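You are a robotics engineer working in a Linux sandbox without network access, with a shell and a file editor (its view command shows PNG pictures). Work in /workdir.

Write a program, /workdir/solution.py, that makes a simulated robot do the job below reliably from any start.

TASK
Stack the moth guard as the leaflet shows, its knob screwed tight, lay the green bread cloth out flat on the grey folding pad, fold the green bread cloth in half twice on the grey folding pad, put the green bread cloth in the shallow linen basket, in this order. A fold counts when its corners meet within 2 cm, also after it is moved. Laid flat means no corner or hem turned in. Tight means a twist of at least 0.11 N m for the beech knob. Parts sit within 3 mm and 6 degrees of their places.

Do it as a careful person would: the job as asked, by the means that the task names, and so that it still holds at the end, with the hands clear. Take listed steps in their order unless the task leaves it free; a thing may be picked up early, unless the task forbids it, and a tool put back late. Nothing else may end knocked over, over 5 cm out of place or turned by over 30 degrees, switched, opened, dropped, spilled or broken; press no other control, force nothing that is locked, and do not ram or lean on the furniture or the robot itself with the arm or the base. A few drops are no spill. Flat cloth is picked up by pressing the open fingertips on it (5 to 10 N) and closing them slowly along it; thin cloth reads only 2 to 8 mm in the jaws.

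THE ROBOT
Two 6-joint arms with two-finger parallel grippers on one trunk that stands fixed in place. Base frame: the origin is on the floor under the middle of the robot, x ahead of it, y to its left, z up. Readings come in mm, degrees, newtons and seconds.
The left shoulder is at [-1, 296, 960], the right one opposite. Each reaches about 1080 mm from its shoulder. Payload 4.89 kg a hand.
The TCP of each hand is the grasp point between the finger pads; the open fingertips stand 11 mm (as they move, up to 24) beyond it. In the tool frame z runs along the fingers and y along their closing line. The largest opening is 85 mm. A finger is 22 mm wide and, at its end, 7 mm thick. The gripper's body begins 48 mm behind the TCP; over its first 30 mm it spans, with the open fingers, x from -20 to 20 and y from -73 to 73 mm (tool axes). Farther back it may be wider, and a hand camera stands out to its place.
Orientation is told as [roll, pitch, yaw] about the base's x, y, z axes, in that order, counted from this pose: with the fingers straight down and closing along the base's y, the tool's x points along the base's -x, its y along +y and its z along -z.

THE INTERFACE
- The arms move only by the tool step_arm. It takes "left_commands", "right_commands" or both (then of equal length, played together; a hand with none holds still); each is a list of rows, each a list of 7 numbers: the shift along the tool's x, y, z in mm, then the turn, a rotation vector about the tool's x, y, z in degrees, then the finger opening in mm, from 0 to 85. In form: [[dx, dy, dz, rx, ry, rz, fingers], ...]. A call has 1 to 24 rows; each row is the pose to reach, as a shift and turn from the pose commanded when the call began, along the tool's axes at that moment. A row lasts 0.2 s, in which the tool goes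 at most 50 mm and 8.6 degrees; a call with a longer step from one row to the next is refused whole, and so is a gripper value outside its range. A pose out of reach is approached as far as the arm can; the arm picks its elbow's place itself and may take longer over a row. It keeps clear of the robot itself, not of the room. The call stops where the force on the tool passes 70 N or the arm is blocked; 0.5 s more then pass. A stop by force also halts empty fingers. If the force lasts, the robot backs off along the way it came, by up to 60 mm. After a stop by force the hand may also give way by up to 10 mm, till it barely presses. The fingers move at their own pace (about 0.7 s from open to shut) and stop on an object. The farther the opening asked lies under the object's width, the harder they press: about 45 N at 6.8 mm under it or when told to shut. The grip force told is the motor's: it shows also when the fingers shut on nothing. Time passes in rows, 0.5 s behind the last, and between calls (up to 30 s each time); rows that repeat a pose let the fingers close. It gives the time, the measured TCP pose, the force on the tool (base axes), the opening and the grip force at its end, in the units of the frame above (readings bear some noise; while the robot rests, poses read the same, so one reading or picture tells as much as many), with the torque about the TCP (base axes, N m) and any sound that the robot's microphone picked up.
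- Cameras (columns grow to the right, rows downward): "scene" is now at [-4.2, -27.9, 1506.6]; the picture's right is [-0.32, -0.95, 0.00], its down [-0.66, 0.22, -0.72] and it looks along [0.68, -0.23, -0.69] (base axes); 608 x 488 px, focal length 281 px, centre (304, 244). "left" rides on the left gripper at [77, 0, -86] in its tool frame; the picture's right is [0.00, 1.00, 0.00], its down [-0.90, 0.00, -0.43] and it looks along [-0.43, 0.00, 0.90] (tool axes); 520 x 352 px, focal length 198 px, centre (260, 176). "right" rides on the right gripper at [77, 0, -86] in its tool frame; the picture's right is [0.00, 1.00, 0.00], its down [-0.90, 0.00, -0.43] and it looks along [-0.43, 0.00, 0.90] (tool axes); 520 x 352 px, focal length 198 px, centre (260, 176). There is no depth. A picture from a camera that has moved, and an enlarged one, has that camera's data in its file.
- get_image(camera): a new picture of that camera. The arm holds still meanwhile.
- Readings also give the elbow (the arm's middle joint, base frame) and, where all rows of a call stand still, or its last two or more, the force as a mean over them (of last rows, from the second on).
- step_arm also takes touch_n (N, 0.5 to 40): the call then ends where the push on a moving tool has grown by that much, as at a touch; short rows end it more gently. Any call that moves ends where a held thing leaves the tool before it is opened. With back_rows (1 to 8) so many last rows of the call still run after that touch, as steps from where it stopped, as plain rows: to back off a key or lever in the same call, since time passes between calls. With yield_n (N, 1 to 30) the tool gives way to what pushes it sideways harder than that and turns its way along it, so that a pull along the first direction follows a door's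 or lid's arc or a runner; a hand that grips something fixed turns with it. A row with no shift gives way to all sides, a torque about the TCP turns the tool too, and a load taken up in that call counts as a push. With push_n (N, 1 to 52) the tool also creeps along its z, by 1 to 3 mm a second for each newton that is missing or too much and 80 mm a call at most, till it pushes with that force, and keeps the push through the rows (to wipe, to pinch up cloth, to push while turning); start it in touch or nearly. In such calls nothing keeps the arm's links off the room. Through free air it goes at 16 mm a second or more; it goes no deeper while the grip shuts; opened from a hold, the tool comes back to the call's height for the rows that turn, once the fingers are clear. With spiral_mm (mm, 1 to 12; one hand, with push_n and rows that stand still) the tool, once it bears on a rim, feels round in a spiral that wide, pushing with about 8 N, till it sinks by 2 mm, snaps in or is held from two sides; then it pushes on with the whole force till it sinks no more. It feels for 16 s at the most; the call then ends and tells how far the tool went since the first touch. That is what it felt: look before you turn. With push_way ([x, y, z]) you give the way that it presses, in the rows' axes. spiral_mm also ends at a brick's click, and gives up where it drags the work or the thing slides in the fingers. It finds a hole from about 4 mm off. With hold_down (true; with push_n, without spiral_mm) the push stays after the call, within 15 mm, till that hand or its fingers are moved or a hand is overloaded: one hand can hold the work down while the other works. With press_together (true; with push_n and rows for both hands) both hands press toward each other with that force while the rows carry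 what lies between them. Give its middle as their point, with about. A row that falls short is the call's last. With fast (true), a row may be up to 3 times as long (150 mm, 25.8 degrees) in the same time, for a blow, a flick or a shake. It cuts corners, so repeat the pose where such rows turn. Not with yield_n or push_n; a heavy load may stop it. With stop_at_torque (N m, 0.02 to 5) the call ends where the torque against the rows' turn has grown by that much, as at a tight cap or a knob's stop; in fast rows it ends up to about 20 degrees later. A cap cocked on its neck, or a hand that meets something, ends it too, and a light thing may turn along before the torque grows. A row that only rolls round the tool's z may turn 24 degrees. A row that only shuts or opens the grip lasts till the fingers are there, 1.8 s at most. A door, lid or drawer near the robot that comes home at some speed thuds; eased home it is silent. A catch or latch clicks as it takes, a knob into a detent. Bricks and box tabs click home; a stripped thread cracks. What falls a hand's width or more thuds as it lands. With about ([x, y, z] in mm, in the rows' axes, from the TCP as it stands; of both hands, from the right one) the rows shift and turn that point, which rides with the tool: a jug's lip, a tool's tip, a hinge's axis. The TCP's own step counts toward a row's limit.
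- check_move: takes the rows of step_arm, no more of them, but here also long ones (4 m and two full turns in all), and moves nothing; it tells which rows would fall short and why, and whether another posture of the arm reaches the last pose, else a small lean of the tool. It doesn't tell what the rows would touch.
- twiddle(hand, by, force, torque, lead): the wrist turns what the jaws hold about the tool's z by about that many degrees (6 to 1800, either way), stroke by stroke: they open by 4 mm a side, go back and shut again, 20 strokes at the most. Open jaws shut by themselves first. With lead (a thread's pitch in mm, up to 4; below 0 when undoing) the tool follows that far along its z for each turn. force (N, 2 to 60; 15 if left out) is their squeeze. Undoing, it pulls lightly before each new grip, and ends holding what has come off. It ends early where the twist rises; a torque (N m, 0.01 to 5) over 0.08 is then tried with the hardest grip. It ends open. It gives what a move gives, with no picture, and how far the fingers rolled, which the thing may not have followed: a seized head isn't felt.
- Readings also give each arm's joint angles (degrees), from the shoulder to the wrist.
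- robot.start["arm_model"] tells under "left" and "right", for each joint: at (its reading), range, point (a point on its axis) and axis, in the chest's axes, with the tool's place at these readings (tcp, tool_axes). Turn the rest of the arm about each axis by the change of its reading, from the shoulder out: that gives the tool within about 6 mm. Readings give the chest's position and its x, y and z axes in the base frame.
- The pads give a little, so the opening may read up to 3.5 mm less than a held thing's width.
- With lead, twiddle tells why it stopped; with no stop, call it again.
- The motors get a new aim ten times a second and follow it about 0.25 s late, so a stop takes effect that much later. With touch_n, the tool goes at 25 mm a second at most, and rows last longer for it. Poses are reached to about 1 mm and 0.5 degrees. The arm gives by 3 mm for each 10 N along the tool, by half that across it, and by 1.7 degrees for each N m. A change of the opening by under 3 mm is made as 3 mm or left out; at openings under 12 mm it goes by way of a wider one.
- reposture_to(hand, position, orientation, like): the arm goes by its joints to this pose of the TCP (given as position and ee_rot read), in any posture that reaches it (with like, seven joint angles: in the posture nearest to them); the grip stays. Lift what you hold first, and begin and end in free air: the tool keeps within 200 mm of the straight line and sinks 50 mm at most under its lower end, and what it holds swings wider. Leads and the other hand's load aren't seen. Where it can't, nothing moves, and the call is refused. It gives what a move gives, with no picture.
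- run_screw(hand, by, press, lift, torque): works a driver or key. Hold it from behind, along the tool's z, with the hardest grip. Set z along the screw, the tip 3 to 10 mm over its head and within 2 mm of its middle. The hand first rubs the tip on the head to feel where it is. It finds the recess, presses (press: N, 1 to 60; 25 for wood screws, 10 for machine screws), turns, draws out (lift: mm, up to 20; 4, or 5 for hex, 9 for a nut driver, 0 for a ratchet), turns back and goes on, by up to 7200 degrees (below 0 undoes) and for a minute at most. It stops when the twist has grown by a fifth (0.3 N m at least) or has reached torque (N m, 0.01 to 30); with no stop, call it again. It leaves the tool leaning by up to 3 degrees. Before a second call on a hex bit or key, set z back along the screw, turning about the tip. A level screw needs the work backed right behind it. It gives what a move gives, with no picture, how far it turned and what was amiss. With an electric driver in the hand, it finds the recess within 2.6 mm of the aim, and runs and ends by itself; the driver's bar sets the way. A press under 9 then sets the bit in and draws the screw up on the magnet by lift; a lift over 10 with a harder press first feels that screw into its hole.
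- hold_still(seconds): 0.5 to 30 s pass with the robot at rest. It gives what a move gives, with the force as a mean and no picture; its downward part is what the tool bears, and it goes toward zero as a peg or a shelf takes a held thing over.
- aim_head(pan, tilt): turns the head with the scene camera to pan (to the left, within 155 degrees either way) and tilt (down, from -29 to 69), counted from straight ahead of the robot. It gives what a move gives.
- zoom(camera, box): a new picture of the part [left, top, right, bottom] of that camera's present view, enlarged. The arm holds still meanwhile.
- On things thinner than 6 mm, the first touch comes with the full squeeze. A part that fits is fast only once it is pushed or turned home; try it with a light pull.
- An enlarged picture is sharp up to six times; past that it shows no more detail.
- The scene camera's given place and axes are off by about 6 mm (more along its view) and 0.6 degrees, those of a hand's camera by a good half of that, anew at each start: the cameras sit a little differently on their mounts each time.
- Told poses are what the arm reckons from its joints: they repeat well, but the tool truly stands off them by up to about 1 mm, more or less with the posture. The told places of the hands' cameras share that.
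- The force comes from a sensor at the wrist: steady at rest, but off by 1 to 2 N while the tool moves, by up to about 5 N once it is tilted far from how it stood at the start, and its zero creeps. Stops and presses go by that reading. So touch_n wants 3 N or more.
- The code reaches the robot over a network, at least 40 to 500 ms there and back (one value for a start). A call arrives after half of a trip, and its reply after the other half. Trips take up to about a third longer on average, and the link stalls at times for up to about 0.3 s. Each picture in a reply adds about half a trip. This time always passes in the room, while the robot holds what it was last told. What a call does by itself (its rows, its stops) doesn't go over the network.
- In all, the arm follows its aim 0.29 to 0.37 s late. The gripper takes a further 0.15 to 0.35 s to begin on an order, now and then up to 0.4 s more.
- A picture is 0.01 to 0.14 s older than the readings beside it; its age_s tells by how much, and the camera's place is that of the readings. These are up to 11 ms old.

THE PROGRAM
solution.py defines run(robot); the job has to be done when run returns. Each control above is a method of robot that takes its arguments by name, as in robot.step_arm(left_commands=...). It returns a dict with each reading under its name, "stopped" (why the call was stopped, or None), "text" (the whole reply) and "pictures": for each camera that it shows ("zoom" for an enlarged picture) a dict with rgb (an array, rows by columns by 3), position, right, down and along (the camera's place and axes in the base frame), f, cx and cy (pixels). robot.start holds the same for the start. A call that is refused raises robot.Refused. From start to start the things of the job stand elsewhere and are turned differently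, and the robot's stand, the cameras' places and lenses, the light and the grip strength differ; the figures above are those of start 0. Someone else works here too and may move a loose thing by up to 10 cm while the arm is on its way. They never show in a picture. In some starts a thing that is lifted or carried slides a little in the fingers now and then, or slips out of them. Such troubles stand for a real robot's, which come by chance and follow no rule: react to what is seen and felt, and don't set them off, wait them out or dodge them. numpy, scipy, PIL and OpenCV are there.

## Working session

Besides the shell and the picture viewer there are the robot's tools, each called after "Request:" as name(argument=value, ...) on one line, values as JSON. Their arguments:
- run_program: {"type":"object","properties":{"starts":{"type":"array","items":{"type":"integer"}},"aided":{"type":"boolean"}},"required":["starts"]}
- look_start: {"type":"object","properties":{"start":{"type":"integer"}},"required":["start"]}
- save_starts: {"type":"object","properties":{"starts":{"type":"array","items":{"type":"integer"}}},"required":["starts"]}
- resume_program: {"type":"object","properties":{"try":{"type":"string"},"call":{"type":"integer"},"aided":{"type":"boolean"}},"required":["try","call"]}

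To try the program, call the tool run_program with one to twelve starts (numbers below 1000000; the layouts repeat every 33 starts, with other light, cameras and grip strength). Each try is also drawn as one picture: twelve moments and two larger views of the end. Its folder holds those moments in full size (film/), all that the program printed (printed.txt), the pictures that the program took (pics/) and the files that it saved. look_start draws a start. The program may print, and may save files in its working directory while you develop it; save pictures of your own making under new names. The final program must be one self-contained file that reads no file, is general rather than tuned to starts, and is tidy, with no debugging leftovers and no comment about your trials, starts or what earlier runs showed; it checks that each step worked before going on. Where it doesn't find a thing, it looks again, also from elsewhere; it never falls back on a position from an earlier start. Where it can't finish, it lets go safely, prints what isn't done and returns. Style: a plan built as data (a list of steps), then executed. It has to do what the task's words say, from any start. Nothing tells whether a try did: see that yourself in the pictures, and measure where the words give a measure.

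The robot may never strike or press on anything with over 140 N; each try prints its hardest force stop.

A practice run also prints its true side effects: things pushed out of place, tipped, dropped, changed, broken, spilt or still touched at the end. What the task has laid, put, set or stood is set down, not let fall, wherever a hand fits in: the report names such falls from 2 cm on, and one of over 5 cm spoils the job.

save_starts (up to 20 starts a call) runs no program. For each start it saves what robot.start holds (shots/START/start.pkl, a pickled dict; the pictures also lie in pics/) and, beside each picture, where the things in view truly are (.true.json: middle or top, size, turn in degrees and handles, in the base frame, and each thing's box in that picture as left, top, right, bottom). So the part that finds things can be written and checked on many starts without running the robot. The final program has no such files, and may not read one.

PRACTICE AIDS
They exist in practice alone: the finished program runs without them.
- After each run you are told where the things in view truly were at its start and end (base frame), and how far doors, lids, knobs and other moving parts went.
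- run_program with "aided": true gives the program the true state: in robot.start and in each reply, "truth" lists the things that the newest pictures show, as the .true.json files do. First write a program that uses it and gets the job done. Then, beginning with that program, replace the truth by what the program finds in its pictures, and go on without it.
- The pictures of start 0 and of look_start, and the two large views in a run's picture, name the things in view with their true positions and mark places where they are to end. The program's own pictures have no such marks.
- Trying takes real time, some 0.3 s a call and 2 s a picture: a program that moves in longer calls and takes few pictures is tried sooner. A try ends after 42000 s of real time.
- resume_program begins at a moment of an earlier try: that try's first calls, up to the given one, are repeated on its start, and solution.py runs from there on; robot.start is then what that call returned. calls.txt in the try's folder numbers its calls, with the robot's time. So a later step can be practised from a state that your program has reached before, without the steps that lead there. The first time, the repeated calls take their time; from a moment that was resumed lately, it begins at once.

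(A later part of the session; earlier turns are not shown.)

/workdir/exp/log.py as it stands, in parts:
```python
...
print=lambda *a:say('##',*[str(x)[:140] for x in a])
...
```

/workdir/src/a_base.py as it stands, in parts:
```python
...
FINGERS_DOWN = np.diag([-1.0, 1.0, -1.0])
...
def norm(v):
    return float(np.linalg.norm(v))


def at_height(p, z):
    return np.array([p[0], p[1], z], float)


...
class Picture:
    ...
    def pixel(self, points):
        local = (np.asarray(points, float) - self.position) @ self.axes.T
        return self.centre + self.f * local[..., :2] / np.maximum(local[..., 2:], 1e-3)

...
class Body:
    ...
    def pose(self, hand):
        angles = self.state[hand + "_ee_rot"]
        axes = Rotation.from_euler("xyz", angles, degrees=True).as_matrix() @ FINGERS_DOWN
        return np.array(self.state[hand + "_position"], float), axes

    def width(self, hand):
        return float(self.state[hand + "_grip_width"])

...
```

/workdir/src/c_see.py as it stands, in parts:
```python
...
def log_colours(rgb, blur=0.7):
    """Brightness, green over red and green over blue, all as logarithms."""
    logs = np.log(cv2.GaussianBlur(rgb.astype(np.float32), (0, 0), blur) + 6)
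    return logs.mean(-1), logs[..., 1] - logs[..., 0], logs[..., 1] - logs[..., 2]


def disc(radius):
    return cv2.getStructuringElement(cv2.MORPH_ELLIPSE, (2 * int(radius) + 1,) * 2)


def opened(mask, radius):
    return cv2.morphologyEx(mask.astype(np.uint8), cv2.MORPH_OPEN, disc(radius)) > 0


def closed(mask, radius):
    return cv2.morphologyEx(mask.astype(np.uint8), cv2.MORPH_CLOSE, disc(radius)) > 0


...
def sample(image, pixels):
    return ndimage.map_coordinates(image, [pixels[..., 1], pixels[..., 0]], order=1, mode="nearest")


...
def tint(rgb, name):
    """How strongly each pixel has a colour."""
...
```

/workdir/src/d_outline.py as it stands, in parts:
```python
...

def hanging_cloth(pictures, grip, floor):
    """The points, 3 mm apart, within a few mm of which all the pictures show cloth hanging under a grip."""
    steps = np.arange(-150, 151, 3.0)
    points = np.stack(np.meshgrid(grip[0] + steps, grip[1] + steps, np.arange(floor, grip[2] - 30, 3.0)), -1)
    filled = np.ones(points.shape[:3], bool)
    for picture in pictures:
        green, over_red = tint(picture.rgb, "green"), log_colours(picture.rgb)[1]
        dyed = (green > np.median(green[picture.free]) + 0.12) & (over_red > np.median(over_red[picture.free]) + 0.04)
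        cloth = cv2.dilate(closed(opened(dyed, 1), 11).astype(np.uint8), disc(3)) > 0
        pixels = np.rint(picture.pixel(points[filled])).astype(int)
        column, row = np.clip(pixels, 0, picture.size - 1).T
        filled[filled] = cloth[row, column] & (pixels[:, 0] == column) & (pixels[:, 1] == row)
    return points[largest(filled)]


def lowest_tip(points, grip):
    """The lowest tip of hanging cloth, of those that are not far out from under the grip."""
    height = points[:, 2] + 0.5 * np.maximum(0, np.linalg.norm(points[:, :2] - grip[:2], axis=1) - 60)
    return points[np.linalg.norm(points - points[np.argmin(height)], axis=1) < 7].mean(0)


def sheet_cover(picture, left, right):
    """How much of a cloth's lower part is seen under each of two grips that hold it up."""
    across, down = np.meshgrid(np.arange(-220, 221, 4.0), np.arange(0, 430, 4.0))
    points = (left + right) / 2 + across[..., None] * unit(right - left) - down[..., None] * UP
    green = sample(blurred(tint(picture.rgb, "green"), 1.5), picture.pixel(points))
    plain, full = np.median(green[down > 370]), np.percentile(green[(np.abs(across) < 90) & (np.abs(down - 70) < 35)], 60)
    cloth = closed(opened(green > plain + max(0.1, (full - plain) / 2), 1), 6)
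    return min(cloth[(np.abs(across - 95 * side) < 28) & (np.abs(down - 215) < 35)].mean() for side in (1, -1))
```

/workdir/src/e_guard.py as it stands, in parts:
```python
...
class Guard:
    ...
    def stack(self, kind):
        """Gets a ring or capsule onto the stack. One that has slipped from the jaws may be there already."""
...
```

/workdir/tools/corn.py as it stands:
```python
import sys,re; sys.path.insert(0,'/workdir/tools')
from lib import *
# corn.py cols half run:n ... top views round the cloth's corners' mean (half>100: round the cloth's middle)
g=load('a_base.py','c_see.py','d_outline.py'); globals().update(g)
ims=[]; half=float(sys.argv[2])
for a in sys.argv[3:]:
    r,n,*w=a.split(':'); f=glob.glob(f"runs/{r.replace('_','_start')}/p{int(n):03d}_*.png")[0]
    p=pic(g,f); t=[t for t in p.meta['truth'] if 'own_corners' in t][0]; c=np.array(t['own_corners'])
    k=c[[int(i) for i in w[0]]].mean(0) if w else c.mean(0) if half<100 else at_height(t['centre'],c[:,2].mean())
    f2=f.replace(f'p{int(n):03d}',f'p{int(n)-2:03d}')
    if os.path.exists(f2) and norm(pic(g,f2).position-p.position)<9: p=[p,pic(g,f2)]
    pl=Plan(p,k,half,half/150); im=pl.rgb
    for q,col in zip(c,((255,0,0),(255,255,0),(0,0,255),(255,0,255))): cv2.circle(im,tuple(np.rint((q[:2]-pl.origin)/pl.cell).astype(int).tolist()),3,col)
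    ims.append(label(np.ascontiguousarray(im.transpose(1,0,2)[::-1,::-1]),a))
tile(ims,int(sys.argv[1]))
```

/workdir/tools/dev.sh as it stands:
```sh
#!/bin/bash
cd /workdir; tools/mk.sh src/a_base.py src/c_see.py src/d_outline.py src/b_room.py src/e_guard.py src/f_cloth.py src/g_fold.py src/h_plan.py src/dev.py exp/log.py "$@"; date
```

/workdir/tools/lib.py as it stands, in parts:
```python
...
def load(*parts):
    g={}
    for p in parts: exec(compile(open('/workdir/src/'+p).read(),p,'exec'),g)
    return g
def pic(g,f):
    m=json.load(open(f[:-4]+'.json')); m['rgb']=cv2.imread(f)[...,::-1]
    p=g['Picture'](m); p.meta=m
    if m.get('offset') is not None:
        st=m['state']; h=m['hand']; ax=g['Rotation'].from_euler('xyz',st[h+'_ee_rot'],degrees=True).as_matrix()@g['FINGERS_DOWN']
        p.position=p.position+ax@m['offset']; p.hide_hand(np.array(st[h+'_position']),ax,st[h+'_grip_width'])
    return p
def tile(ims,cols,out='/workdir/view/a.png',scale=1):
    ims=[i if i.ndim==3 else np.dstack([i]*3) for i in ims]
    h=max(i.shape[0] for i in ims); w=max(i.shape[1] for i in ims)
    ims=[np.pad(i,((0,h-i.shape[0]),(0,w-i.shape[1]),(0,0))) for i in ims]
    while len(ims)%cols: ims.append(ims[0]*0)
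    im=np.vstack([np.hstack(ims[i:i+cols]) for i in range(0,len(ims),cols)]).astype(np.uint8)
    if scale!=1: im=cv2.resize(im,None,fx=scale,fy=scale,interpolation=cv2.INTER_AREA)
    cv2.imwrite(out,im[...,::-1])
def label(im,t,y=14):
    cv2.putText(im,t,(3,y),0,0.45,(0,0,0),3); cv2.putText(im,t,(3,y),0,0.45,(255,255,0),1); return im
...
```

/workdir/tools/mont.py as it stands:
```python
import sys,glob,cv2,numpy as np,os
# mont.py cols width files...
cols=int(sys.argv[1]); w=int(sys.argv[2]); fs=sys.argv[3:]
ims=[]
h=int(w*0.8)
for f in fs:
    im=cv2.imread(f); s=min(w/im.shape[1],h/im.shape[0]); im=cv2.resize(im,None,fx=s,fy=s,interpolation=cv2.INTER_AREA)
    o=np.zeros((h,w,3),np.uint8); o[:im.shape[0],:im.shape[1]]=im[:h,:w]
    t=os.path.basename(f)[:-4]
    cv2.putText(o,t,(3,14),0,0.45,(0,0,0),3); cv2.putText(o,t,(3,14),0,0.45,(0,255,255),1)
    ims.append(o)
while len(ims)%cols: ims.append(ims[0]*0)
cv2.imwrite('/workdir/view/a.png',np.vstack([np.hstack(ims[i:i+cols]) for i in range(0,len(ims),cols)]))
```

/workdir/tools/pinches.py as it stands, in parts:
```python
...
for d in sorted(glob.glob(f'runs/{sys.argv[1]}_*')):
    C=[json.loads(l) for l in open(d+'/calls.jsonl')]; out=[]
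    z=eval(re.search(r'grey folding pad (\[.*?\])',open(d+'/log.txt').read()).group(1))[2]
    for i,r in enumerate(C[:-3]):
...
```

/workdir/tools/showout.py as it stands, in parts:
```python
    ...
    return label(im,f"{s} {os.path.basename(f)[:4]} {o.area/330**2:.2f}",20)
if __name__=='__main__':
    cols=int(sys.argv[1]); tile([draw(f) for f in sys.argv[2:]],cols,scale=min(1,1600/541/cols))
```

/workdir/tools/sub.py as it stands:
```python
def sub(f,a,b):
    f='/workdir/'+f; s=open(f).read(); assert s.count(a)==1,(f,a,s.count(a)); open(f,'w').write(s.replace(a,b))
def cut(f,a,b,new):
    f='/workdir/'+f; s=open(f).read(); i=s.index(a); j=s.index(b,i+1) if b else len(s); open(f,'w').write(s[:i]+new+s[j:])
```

View /workdir/view/a.png

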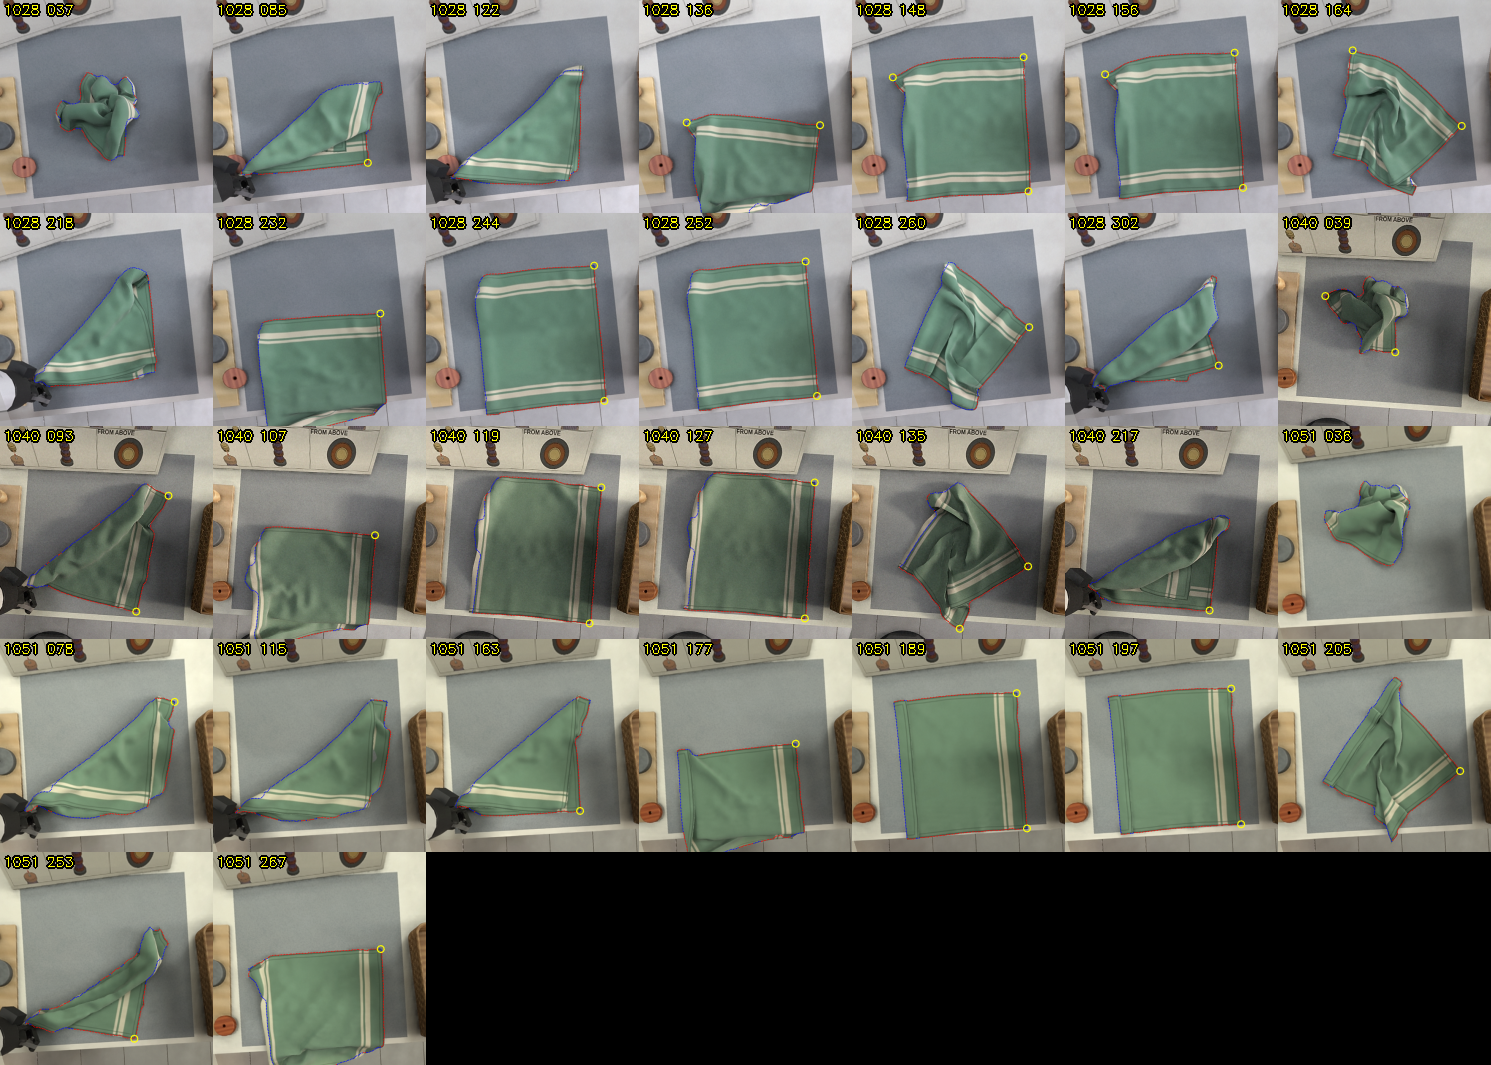

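```bash
cd /workdir && rm view/a.png; cat > tools/air.py <<'E'
import sys,re; sys.path.insert(0,'tools')
from lib import *
g=load('a_base.py','c_see.py','d_outline.py'); globals().update(g)
# air.py cols scale run:n (n = call of 'took')
ims=[]
for a in sys.argv[3:]:
    r,n=a.split(':'); d='runs/'+r.replace('_','_start'); n=int(n)
    fs=[glob.glob(f'{d}/p{k:03d}_*z.png')[0] for k in (n-5,n-3,n-1)]; P=[pic(g,f) for f in fs]; h=P[0].meta['hand']
    rec=[json.loads(l) for l in open(d+'/calls.jsonl') if l.startswith('{"n": %d,'%n)][0]
    ax=Rotation.from_euler('xyz',rec[h+'_ee_rot'],degrees=True).as_matrix()@FINGERS_DOWN; tip=np.array(rec[h+'_position'])+20*ax[:,2]
    for p in P:
        im=p.rgb.copy(); t=[t for t in p.meta['truth'] if 'own_corners' in t]
        for q in t[0]['own_corners']: cv2.circle(im,tuple(p.pixel(q).astype(int).tolist()),7,(255,255,0),2)
        cv2.drawMarker(im,tuple(p.pixel(tip-16*ax[:,2]).astype(int).tolist()),(255,0,0),0,16,2)
        c=np.array(t[0]['own_corners']); e=c[np.argmin(np.linalg.norm(c-tip,axis=1))]-tip
        im=cv2.resize(np.ascontiguousarray(im[:,90:-90]),None,fx=float(sys.argv[2]),fy=float(sys.argv[2]),interpolation=cv2.INTER_AREA)
        ims.append(label(im,a[4:]) if p is P[0] else im)
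    t=[t for t in rec['truth'] if 'own_corners' in t]; c=np.array(t[0]['own_corners']); e2=c[np.argmin(np.linalg.norm(c-tip,axis=1))]-tip
    print(a,h,'before',(e@ax).round(),'after',(e2@ax).round(),rec[h+'_grip_width'])
tile(ims,int(sys.argv[1]))
E
python3 tools/air.py 9 0.48 034_1040:{68,85,181,209,252} 034_1051:{138,155,59} 034_1028:{193,210,77} 034_1036:{70,109} 034_1054:{71,82}
```

```text
034_1040:68 right before [59.  6. -8.] after [ 22. -37. -16.] 1.5
034_1040:85 left before [ 32.   8. -20.] after [ 21.   1. -46.] 1.1
034_1040:181 left before [ 58.  -7. -40.] after [ 49.  -1. -30.] 1.9
034_1040:209 left before [57. 13.  5.] after [53.  3. 10.] 1.9
034_1040:252 left before [ 31.   8. -14.] after [ 25.  -6. -37.] 1.9
034_1051:138 right before [ 59.   4. -29.] after [ 48.  21. -25.] 1.9
034_1051:155 left before [39. -8. -7.] after [ 40.  -5. -19.] 1.5
034_1051:59 right before [26. -4.  0.] after [25.  0. -5.] 1.9
034_1028:193 right before [ 58. -37.   4.] after [28. -1. 22.] 2.0
034_1028:210 left before [ 29.  -1. -18.] after [ 23.   0. -31.] 1.7
034_1028:77 left before [ 26.   7. -10.] after [ 27.   3. -12.] 1.7
034_1036:70 right before [-71. -30.  36.] after [ 72. -23.  10.] 2.4
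034_1036:109 left before [23.  8.  0.] after [14. -0. 11.] 2.0
034_1054:71 right before [ 27.  -3. -15.] after [ 23.  -0. -32.] 2.3
034_1054:82 left before [22.  2. -8.] after [10. -0. 11.] 1.6
```

View /workdir/view/a.png

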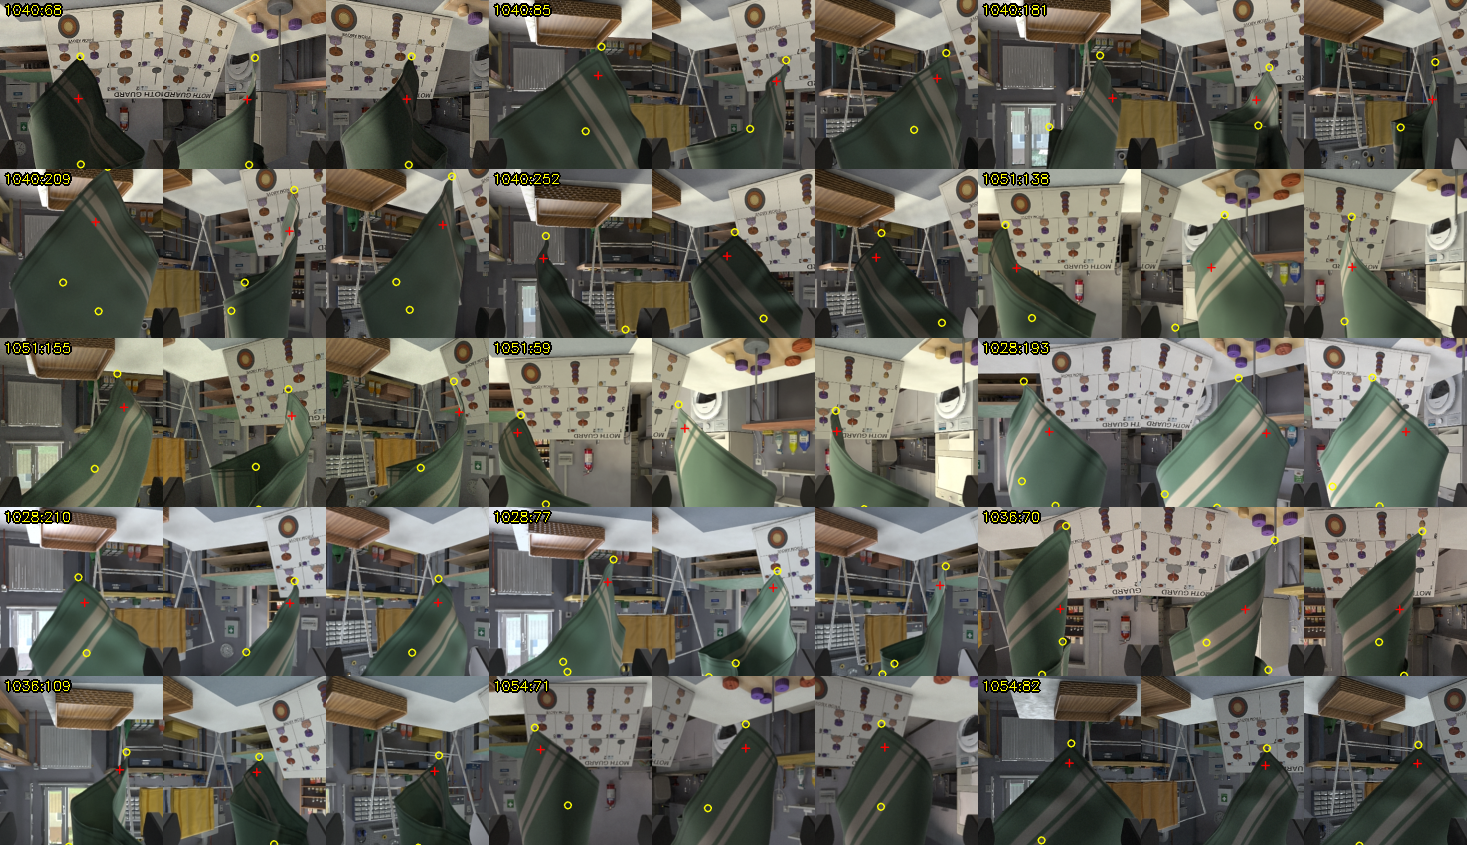

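```bash
cd /workdir && rm view/a.png; cat > tools/ear.py <<'E'
import sys,re; sys.path.insert(0,'tools')
from lib import *
g=load('a_base.py','c_see.py','d_outline.py'); globals().update(g)
# ear.py run corner n...
d='runs/'+sys.argv[1].replace('_','_start'); k=int(sys.argv[2]); ims=[]
for f in sorted(glob.glob(d+'/p*z.png')):
    n=int(f.split('/p')[-1][:3])
    if len(sys.argv)>3 and not any(int(a.split('-')[0])<=n<=int(a.split('-')[-1]) for a in sys.argv[3:]): continue
    p=pic(g,f); t=[t for t in p.meta['truth'] if 'own_corners' in t]
    if not t: continue
    c=np.array(t[0]['own_corners'][k]); px=p.pixel(c); r=32*p.f/norm(c-p.position)
    if (px<0).any() or (px>p.size).any() or r<14: continue
    s=60/r; im=cv2.warpAffine(p.rgb,np.array([[s,0,60-s*px[0]],[0,s,60-s*px[1]]]),(120,120),flags=cv2.INTER_CUBIC)
    im=np.clip(im*(120/np.median(im[im>0])),0,255).astype(np.uint8)
    cv2.circle(im,(60,60),2,(255,255,0)); ims.append(label(im,str(n)))
tile(ims,12); print(len(ims))
E
python3 tools/ear.py 034_1036 3 36-145 315-363
```

```text
22
```

View /workdir/view/a.png

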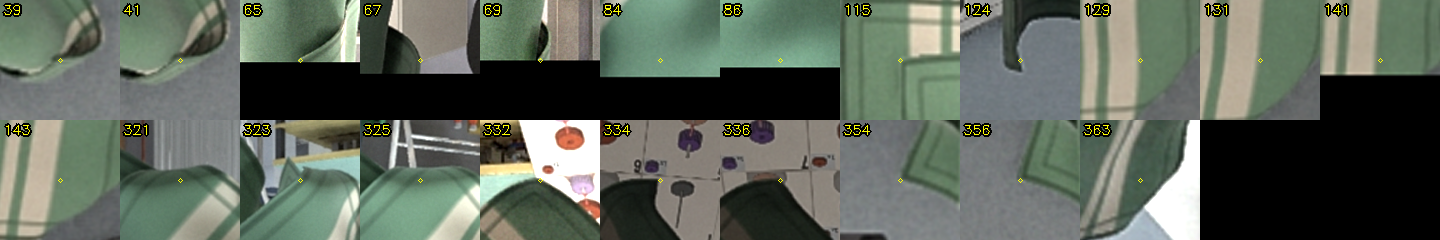

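```bash
cd /workdir
cat > tools/tiptest.py <<'E'
import sys,re; sys.path.insert(0,'tools')
from lib import *
g=load('a_base.py','c_see.py','d_outline.py'); globals().update(g)
def cases(pat):
    for d in sorted(glob.glob(f'runs/{pat}_start*')):
        for l in open(d+'/log.txt'):
            if '] took' in l:
                n=int(l.split('|')[1]); fs=[glob.glob(f'{d}/p{k:03d}_[lr]z.png') for k in (n-5,n-3,n-1)]
                if all(fs):
                    P=[pic(g,f[0]) for f in fs]; h=P[0].meta['hand']; o=('left','right')[h=='left']; st=P[0].meta['state']
                    ax=Rotation.from_euler('xyz',st[o+'_ee_rot'],degrees=True).as_matrix()@FINGERS_DOWN
                    C=[np.array([t for t in p.meta['truth'] if 'own_corners' in t][0]['own_corners']) for p in P]
                    k=np.argmin(C[2][:,2]); t=[t for t in P[2].meta['truth'] if 'own_corners' in t][0]
                    yield d[5:].replace('start','')+f':{n}',P,np.array(st[o+'_position'])+20*ax[:,2],C[2][k],C[0][k],t
if __name__=='__main__':
    E=[]
    for name,P,grip,c,c0,t in cases(sys.argv[1]):
        tip=lowest_tip(P,grip,800); e=tip-c if tip is not None else np.full(3,999.); E.append(e)
        if norm(e-[0,0,4])>float(sys.argv[2]): print(name,e.round(),'moved %.0f'%norm(c-c0),'rel',(c-grip).round())
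    E=np.array(E); print(len(E),np.percentile(E,(10,25,50,75,90),axis=0).round(1))
E
python3 - <<'E'
import sys; sys.path.insert(0,'/workdir/tools')
from sub import *
cut('src/d_outline.py','def hanging_cloth','def sheet_cover','''def lowest_tip(pictures, grip, floor):
    """The lowest tip of the cloth that hangs under a grip, or None. One of the pictures may miss it edge-on."""
    gaps = []
    for picture in pictures:
        green, over_red = tint(picture.rgb, "green"), log_colours(picture.rgb)[1]
        dyed = (green > np.median(green[picture.free]) + 0.12) & (over_red > np.median(over_red[picture.free]) + 0.04)
        cloth = closed(opened(dyed, 1), 11)
        cloth = ndimage.binary_propagation(opened(cloth, 12), mask=cv2.dilate(cloth.astype(np.uint8), disc(12))) & cloth
        gaps.append(cv2.distanceTransform((~np.pad(cloth, 60)).astype(np.uint8), cv2.DIST_L2, 5) / picture.f)
    low, high = at_height(grip - 170, floor), grip + [170, 170, -70]
    for cell in (4.0, 1.0):
        points = np.stack(np.meshgrid(*(np.arange(a, b, cell) for a, b in zip(low, high))), -1).reshape(-1, 3)
        apart = np.array([sample(gap, picture.pixel(points) + 60) * np.linalg.norm(points - picture.position, axis=1)
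                          for picture, gap in zip(pictures, gaps)])
        best = np.argmin(points[:, 2] + 0.7 * apart.sum(0) + 3 * np.maximum(0, np.median(apart, 0) - cell))
        low, high = points[best] - 16, points[best] + 16
    return points[best] if apart[:, best].max() < 40 else None


''')
E
time python3 tools/tiptest.py '03[234]' 9
```

```text
033_420:260 [  4. -18.   0.] moved 3 rel [  17.   42. -118.]
033_420:294 [ 80. -27.  -4.] moved 0 rel [  23.   -9. -316.]
033_420:305 [ 3. 12.  4.] moved 3 rel [  54.  -55. -425.]
033_420:316 [ 5. -7.  7.] moved 0 rel [  27.   76. -431.]
033_421:49 [ 4. -8.  1.] moved 1 rel [  82.   25. -247.]
033_421:297 [-14. 105. -28.] moved 1 rel [  29.  -36. -120.]
033_421:314 [256.  16. -89.] moved 2 rel [ -75.   28. -249.]
033_421:348 [999. 999. 999.] moved 1 rel [ -44.  -51. -246.]
033_422:76 [-11.  -6.  14.] moved 0 rel [ -47.  -43. -414.]
033_423:49 [ 86. -55. -21.] moved 2 rel [ -23.  -43. -242.]
033_423:83 [999. 999. 999.] moved 0 rel [ -52.   58. -398.]
033_423:230 [999. 999. 999.] moved 1 rel [ -66.  -22. -254.]
033_424:48 [ 179. -170.  -45.] moved 1 rel [   2.   16. -227.]
033_424:72 [  8. -12. -10.] moved 1 rel [  25.   -7. -210.]
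033_424:216 [ 9. 18. -5.] moved 9 rel [ -51.  -36. -454.]
033_425:49 [111. -85. -31.] moved 1 rel [ -26.  -43. -253.]
033_425:60 [13.  4.  8.] moved 5 rel [ -30.  -36. -429.]
033_425:71 [ 16. -25.  -5.] moved 1 rel [  87.   38. -425.]
033_425:272 [-84. -29. -81.] moved 0 rel [ 108.   61. -291.]
033_425:312 [999. 999. 999.] moved 1 rel [  12.   -8. -298.]
033_425:335 [ 93.  65. -47.] moved 1 rel [  14.  -30. -200.]
033_426:49 [  66. -132.  -25.] moved 0 rel [  85.   23. -232.]
033_426:130 [-78. -54. -22.] moved 1 rel [  59.  -42. -400.]
033_426:252 [  7. -21.  -3.] moved 0 rel [  56.   -9. -296.]
033_426:263 [ 38.  23. -10.] moved 1 rel [  41.  -64. -444.]
033_426:274 [ 22. -43. -14.] moved 2 rel [  53.   37. -432.]
033_427:77 [11. -1.  9.] moved 1 rel [  35.   48. -451.]
033_427:292 [ -11. -115.  -40.] moved 1 rel [  50.   54. -265.]
033_428:48 [999. 999. 999.] moved 2 rel [  42.   23. -186.]
033_428:199 [  35. -111.  -19.] moved 0 rel [  41.   21. -377.]
033_428:311 [ 30. -60. -28.] moved 1 rel [   8.   86. -184.]
033_430:258 [999. 999. 999.] moved 1 rel [  -2.    8. -260.]
033_430:280 [ 35. -32.  -4.] moved 3 rel [  45.   37. -462.]
033_431:71 [10.  6.  1.] moved 4 rel [  22.  -82. -422.]
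033_431:179 [16.  1.  2.] moved 67 rel [ -39.  -13. -247.]
033_431:204 [ 43. -99. -30.] moved 28 rel [ -34.   32. -279.]
033_431:221 [  1. -10.  -2.] moved 1 rel [  48.   51. -373.]
033_431:232 [-89. -61.   6.] moved 1 rel [  26.  -40. -419.]
034_1027:56 [ 19.  -4. -38.] moved 1 rel [  40.  -76. -172.]
034_1028:55 [ 58. -12. -48.] moved 1 rel [ -12.   53. -142.]
034_1028:114 [10. -5.  2.] moved 1 rel [  45.   35. -471.]
034_1028:176 [ 112. -158.  -23.] moved 3 rel [  63.   30. -260.]
034_1035:54 [ 22. -68. -34.] moved 1 rel [  24.   34. -180.]
034_1035:71 [104. -20. -43.] moved 1 rel [ -76.  -10. -280.]
034_1035:88 [15. -2.  7.] moved 1 rel [  11.   39. -337.]
034_1035:105 [107.  -4. -46.] moved 1 rel [ -76.  -14. -270.]
034_1035:122 [12. -2.  4.] moved 0 rel [ -12.   41. -336.]
034_1036:53 [ 50. -31. -30.] moved 2 rel [  11.   19. -211.]
034_1036:70 [13.  1.  0.] moved 0 rel [ -71.   21. -423.]
034_1036:326 [ 228. -172.  -83.] moved 2 rel [-111.  -14. -248.]
034_1036:337 [34. -3. -4.] moved 2 rel [  42.  -21. -426.]
034_1036:348 [ 33. -24.  -8.] moved 2 rel [  80.   25. -458.]
034_1040:57 [ 62. 112. -42.] moved 1 rel [  -6.  -52. -111.]
034_1040:85 [ 28. -23.  -7.] moved 0 rel [  30.   71. -394.]
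034_1040:147 [999. 999. 999.] moved 2 rel [  -7.  -26. -262.]
034_1040:164 [ 89. -58. -24.] moved 0 rel [ -51.   47. -299.]
034_1051:155 [ 9. -1. 10.] moved 1 rel [  27.   62. -397.]
034_1051:217 [ 117. -286.  -15.] moved 1 rel [  52.  108. -245.]
034_1051:234 [ 43.  15. -11.] moved 0 rel [ -89.   53. -290.]
034_1054:54 [-5. -7. -2.] moved 0 rel [  37.  -58. -149.]
154 [[ -1.3 -40.  -28. ]
 [  0.6  -4.7  -1.8]
 [  2.8  -1.1   1. ]
 [ 13.4   1.4   3. ]
 [ 91.6   5.1   5. ]]
real	0m48.128s
user	1m21.932s
sys	0m2.155s
```

```bash
cd /workdir && rm -f view/a.png; cat > /tmp/m.py <<'E'
import sys; sys.path.insert(0,'tools')
from tiptest import *
ims=[]
for name,P,grip,c,c0,t in cases('03[34]'):
    if name in sys.argv[1:]:
        tip=lowest_tip(P,grip,800)
        for p in P:
            im=p.rgb.copy()
            if 'silhouette' in g: m=g['silhouette'](p)
            else:
                green, over_red = tint(p.rgb, "green"), log_colours(p.rgb)[1]
                m = closed(opened((green > np.median(green[p.free]) + 0.12) & (over_red > np.median(over_red[p.free]) + 0.04),1),11)
            cv2.drawContours(im,cv2.findContours(m.astype(np.uint8),1,1)[0],-1,(255,0,255),2)
            cv2.circle(im,tuple(p.pixel(c).astype(int).tolist()),8,(255,255,0),3)
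            if tip is not None: cv2.drawMarker(im,tuple(p.pixel(tip).astype(int).tolist()),(255,0,0),0,20,3)
            im=cv2.resize(np.ascontiguousarray(im[::-1,::-1]),None,fx=.42,fy=.42,interpolation=cv2.INTER_AREA); ims.append(label(im,name) if p is P[0] else im)
tile(ims,6)
E
python3 /tmp/m.py 033_420:294 033_423:83 033_426:130 033_428:199 033_431:232 034_1040:85 034_1036:348 033_425:71 033_430:280 033_421:348
```

```text
(no output)
```

View /workdir/view/a.png

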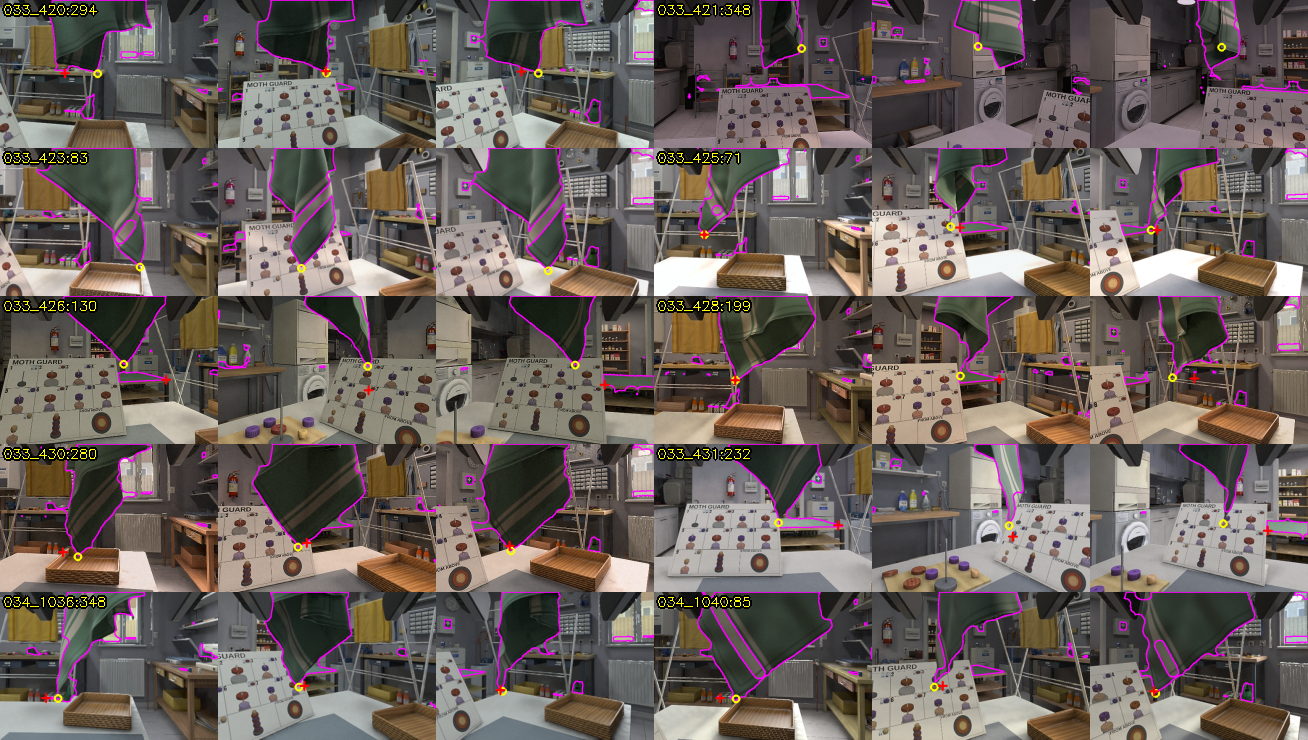

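```bash
cd /workdir && rm -f view/a.png; for s in 1027 1035 1054; do echo == $s; grep -E "corner|FOLD|true|clamp" runs/034_start$s/log.txt | sed 's/^\[ *[0-9]*|\([0-9]*\)|[0-9]*s\]/\1/; s/\.corner/c/' | cut -c1-75 | paste -sd'|'; done; ls runs/034_start1027/p*.png | sed 's/.*\/p//; s/.png//' | tail -32 | tr '\n' ' '
```

```text
== 1027
216 c 1 [-2,1] [[0,-3]]|216 c -1 [0,-0] [[-1,1]]|222 .clamp [2,1.7]|229 c 1 [-4,12] [[1,-1]]|229 c -1 [-26,3] [[1,1]]|232 c 1 [2,1] [[-1,-2]]|232 c -1 [-2,1] [[1,0]]|239 FOLD 2 est 11 [371,183,372,180] sk2 bl11 rg5|239    true [9,15] [[41,165],[52,175],[18,-188],[21,-196]]|243 FOLD 2 est 11 [371,183,371,180] sk2 bl11 rg5|243    true [9,15] [[41,165],[52,175],[18,-188],[21,-196]]|251 FOLD 2 est 13 [181,369,181,369] sk6 bl13 rg6|251    true [10,18] [[29,-53],[17,-40],[379,-50],[388,-46]]|253 c 1 [4,8] []|253 c -1 [-2,-4] [[11,1],[-1,14]]|259 .clamp [2.7,2.7]|266 c 1 [13,2] []|266 c -1 [7,14] [[2,-2],[2,-1]]|269 c 1 [-0,0] []|269 c -1 [-0,1] [[3,-3],[3,-2]]|276 FOLD 4 est 10 [186,185,187,184] sk7 bl4 rg5|276    true 30 [[-2,-5],[3,19],[-1,-7],[-1,-7]]|282 FOLD 4 est 9 [185,185,187,184] sk7 bl5 rg5|282    true 30 [[-2,-5],[3,19],[-1,-7],[-1,-7]]|291 FOLD 4 est 10 [187,185,184,186] sk10 bl3 rg6|291    true 31 [[-0,7],[0,-20],[-0,7],[-0,6]]|293 c 1 [6,19] []|293 c -1 [8,-7] []|298 .clamp [8.5]|306 FOLD 4 est 19 [178,190,184,183] sk12 bl8 rg7|306    true 51 [[12,17],[13,-12],[5,6],[-30,-12]]
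== 1035
197 c 1 [-5,5] [[-0,-3]]|197 c -1 [-3,0] [[2,4]]|203 .clamp [1.4,2.2]|210 c 1 [-30,-1] [[1,-3]]|210 c -1 [-19,-17] [[3,2]]|213 c 1 [-0,-1] [[1,-3]]|213 c -1 [0,-2] [[3,3]]|220 FOLD 2 est 10 [363,183,369,179] sk3 bl10 rg5|220    true [2,8] [[20,154],[14,149],[34,-206],[32,-205]]|224 FOLD 2 est 10 [362,183,369,179] sk2 bl10 rg5|224    true [2,8] [[20,154],[14,149],[34,-206],[32,-205]]|232 FOLD 2 est 10 [182,360,179,364] sk3 bl10 rg3|232    true [2,8] [[13,-35],[18,-41],[372,-47],[371,-48]]|234 c 1 [2,10] []|234 c -1 [-4,-0] [[2,9],[7,2]]|240 .clamp [2.5,3.2]|247 c 1 [-6,2] []|247 c -1 [-9,12] [[3,2],[2,4]]|250 c 1 [0,0] []|250 c -1 [-0,0] [[4,2],[2,4]]|257 FOLD 4 est 14 [186,181,182,185] sk7 bl7 rg5|257    true 8 [[-3,4],[2,-1],[1,-2],[-1,-0]]|263 FOLD 4 est 14 [186,181,182,185] sk6 bl7 rg5|263    true 8 [[-3,4],[2,-1],[1,-2],[-1,-0]]|272 FOLD 4 est 12 [184,185,184,181] sk4 bl8 rg4|272    true 9 [[3,-5],[-3,2],[-1,2],[1,1]]|274 c 1 [-2,8] []|274 c -1 [-0,-5] []|279 .clamp [5]|287 FOLD 4 est 15 [181,184,186,186] sk1 bl10 rg4|287    true 20 [[6,-3],[4,-5],[-11,7],[1,1]]
== 1054
123 c 1 [-3,3] [[-1,-1]]|123 c -1 [-2,-1] [[-0,-0]]|129 .clamp [2.1,1.6]|136 c 1 [-27,-1] [[-0,-1]]|136 c -1 [-22,-9] [[1,1]]|139 c 1 [-0,-0] [[0,-1]]|139 c -1 [0,-0] [[-0,1]]|146 FOLD 2 est 11 [364,182,370,178] sk2 bl7 rg4|146    true [5,15] [[21,162],[8,154],[25,-208],[25,-203]]|150 FOLD 2 est 11 [364,182,369,178] sk3 bl6 rg4|150    true [5,15] [[21,162],[8,154],[25,-208],[25,-203]]|158 FOLD 2 est 7 [180,364,180,367] sk3 bl7 rg3|158    true [5,14] [[15,-43],[21,-56],[384,-48],[379,-48]]|160 c 1 [2,9] []|160 c -1 [-4,-4] [[1,12],[7,-0]]|166 .clamp [3.9,3.1]|173 c 1 [-1,-5] []|173 c -1 [-1,2] [[1,0],[1,6]]|176 c 1 [0,-0] []|176 c -1 [-0,-1] [[1,1],[1,6]]|183 FOLD 4 est 12 [186,183,186,185] sk4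 bl7 rg4|183    true 18 [[-5,11],[-1,-4],[3,-5],[3,-1]]|189 FOLD 4 est 11 [186,183,185,184] sk5 bl7 rg4|189    true 18 [[-5,11],[-1,-4],[3,-5],[3,-1]]|198 FOLD 4 est 12 [186,185,182,183] sk4 bl7 rg5|198    true 19 [[6,-11],[0,4],[-4,5],[-2,1]]|200 c 1 [2,13] []|200 c -1 [3,-6] []|205 .clamp [5.2]|213 FOLD 4 est 9 [183,185,184,182] sk1 bl7 rg3|213    true 27 [[9,-9],[2,5],[-14,6],[3,-1]]
201_rz 206_rz 208_rz 210_rz 212_rz 215_l 216_r 228_l 229_r 231_l 232_r 237_rz 239_rz 241_rz 243_rz 249_rz 251_rz 253_r 265_l 266_r 268_l 269_r 274_rz 276_rz 278_r 280_rz 282_rz 289_rz 291_rz 293_r 301_r 306_rz 
```

```bash
cd /workdir && python3 - <<'E'
import json,glob
for s,ns in ((1027,(239,251,276)),(1035,(220,232,257)),(1054,(146,158,183))):
    for n in ns[:1]:
        m=json.load(open(glob.glob(f'runs/034_start{s}/p{n}_*.json')[0])); print(s,n,[t for t in m['truth'] if 'own_corners' in t][0])
E
python3 tools/corn.py 5 215 034_1027:{239,251} 034_1035:220 034_1054:146 034_1027:276; cp view/a.png /tmp/1.png; python3 tools/mont.py 5 300 runs/034_start1027/p{228,229,253,266,269}*.png runs/034_start1054/p{136,137,160,173,176}*.png; python3 -c "
import cv2,numpy as np
a=cv2.imread('/tmp/1.png');b=cv2.imread('view/a.png');w=min(a.shape[1],b.shape[1]);cv2.imwrite('view/a.png',np.vstack([a[:,:w],b[:,:w]]))"
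```

```text
1027 239 {'name': 'green bread cloth', 'centre': [695.0, -393.0, 734.0], 'corners': [[616.0, -213.0, 735.0], [603.0, -575.0, 734.0], [780.0, -579.0, 732.0], [790.0, -216.0, 732.0]], 'top_z': 750.0, 'own_corners': [[616.0, -213.0, 735.0], [627.0, -203.0, 732.0], [600.0, -567.0, 732.0], [603.0, -575.0, 734.0]], 'lies_open': 0.5}
1035 220 {'name': 'green bread cloth', 'centre': [704.0, -226.0, 745.0], 'corners': [[766.0, -34.0, 760.0], [592.0, -65.0, 744.0], [647.0, -416.0, 745.0], [823.0, -393.0, 744.0]], 'top_z': 760.0, 'own_corners': [[598.0, -59.0, 744.0], [592.0, -65.0, 744.0], [647.0, -416.0, 745.0], [645.0, -415.0, 744.0]], 'lies_open': 0.5}
1054 146 {'name': 'green bread cloth', 'centre': [747.0, -248.0, 735.0], 'corners': [[804.0, -55.0, 733.0], [630.0, -86.0, 735.0], [687.0, -444.0, 735.0], [866.0, -415.0, 733.0]], 'top_z': 752.0, 'own_corners': [[642.0, -77.0, 736.0], [630.0, -86.0, 735.0], [687.0, -444.0, 735.0], [687.0, -439.0, 733.0]], 'lies_open': 0.51}[ WARN:0@0.031] global loadsave.cpp:275 findDecoder imread_('runs/034_start1054/p137*.png'): can't open/read file: check file path/integrity
Traceback (most recent call last):
  File "/workdir/tools/mont.py", line 7, in <module>
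    im=cv2.imread(f); s=min(w/im.shape[1],h/im.shape[0]); im=cv2.resize(im,None,fx=s,fy=s,interpolation=cv2.INTER_AREA)
                              ^^^^^^^^
AttributeError: 'NoneType' object has no attribute 'shape'
```

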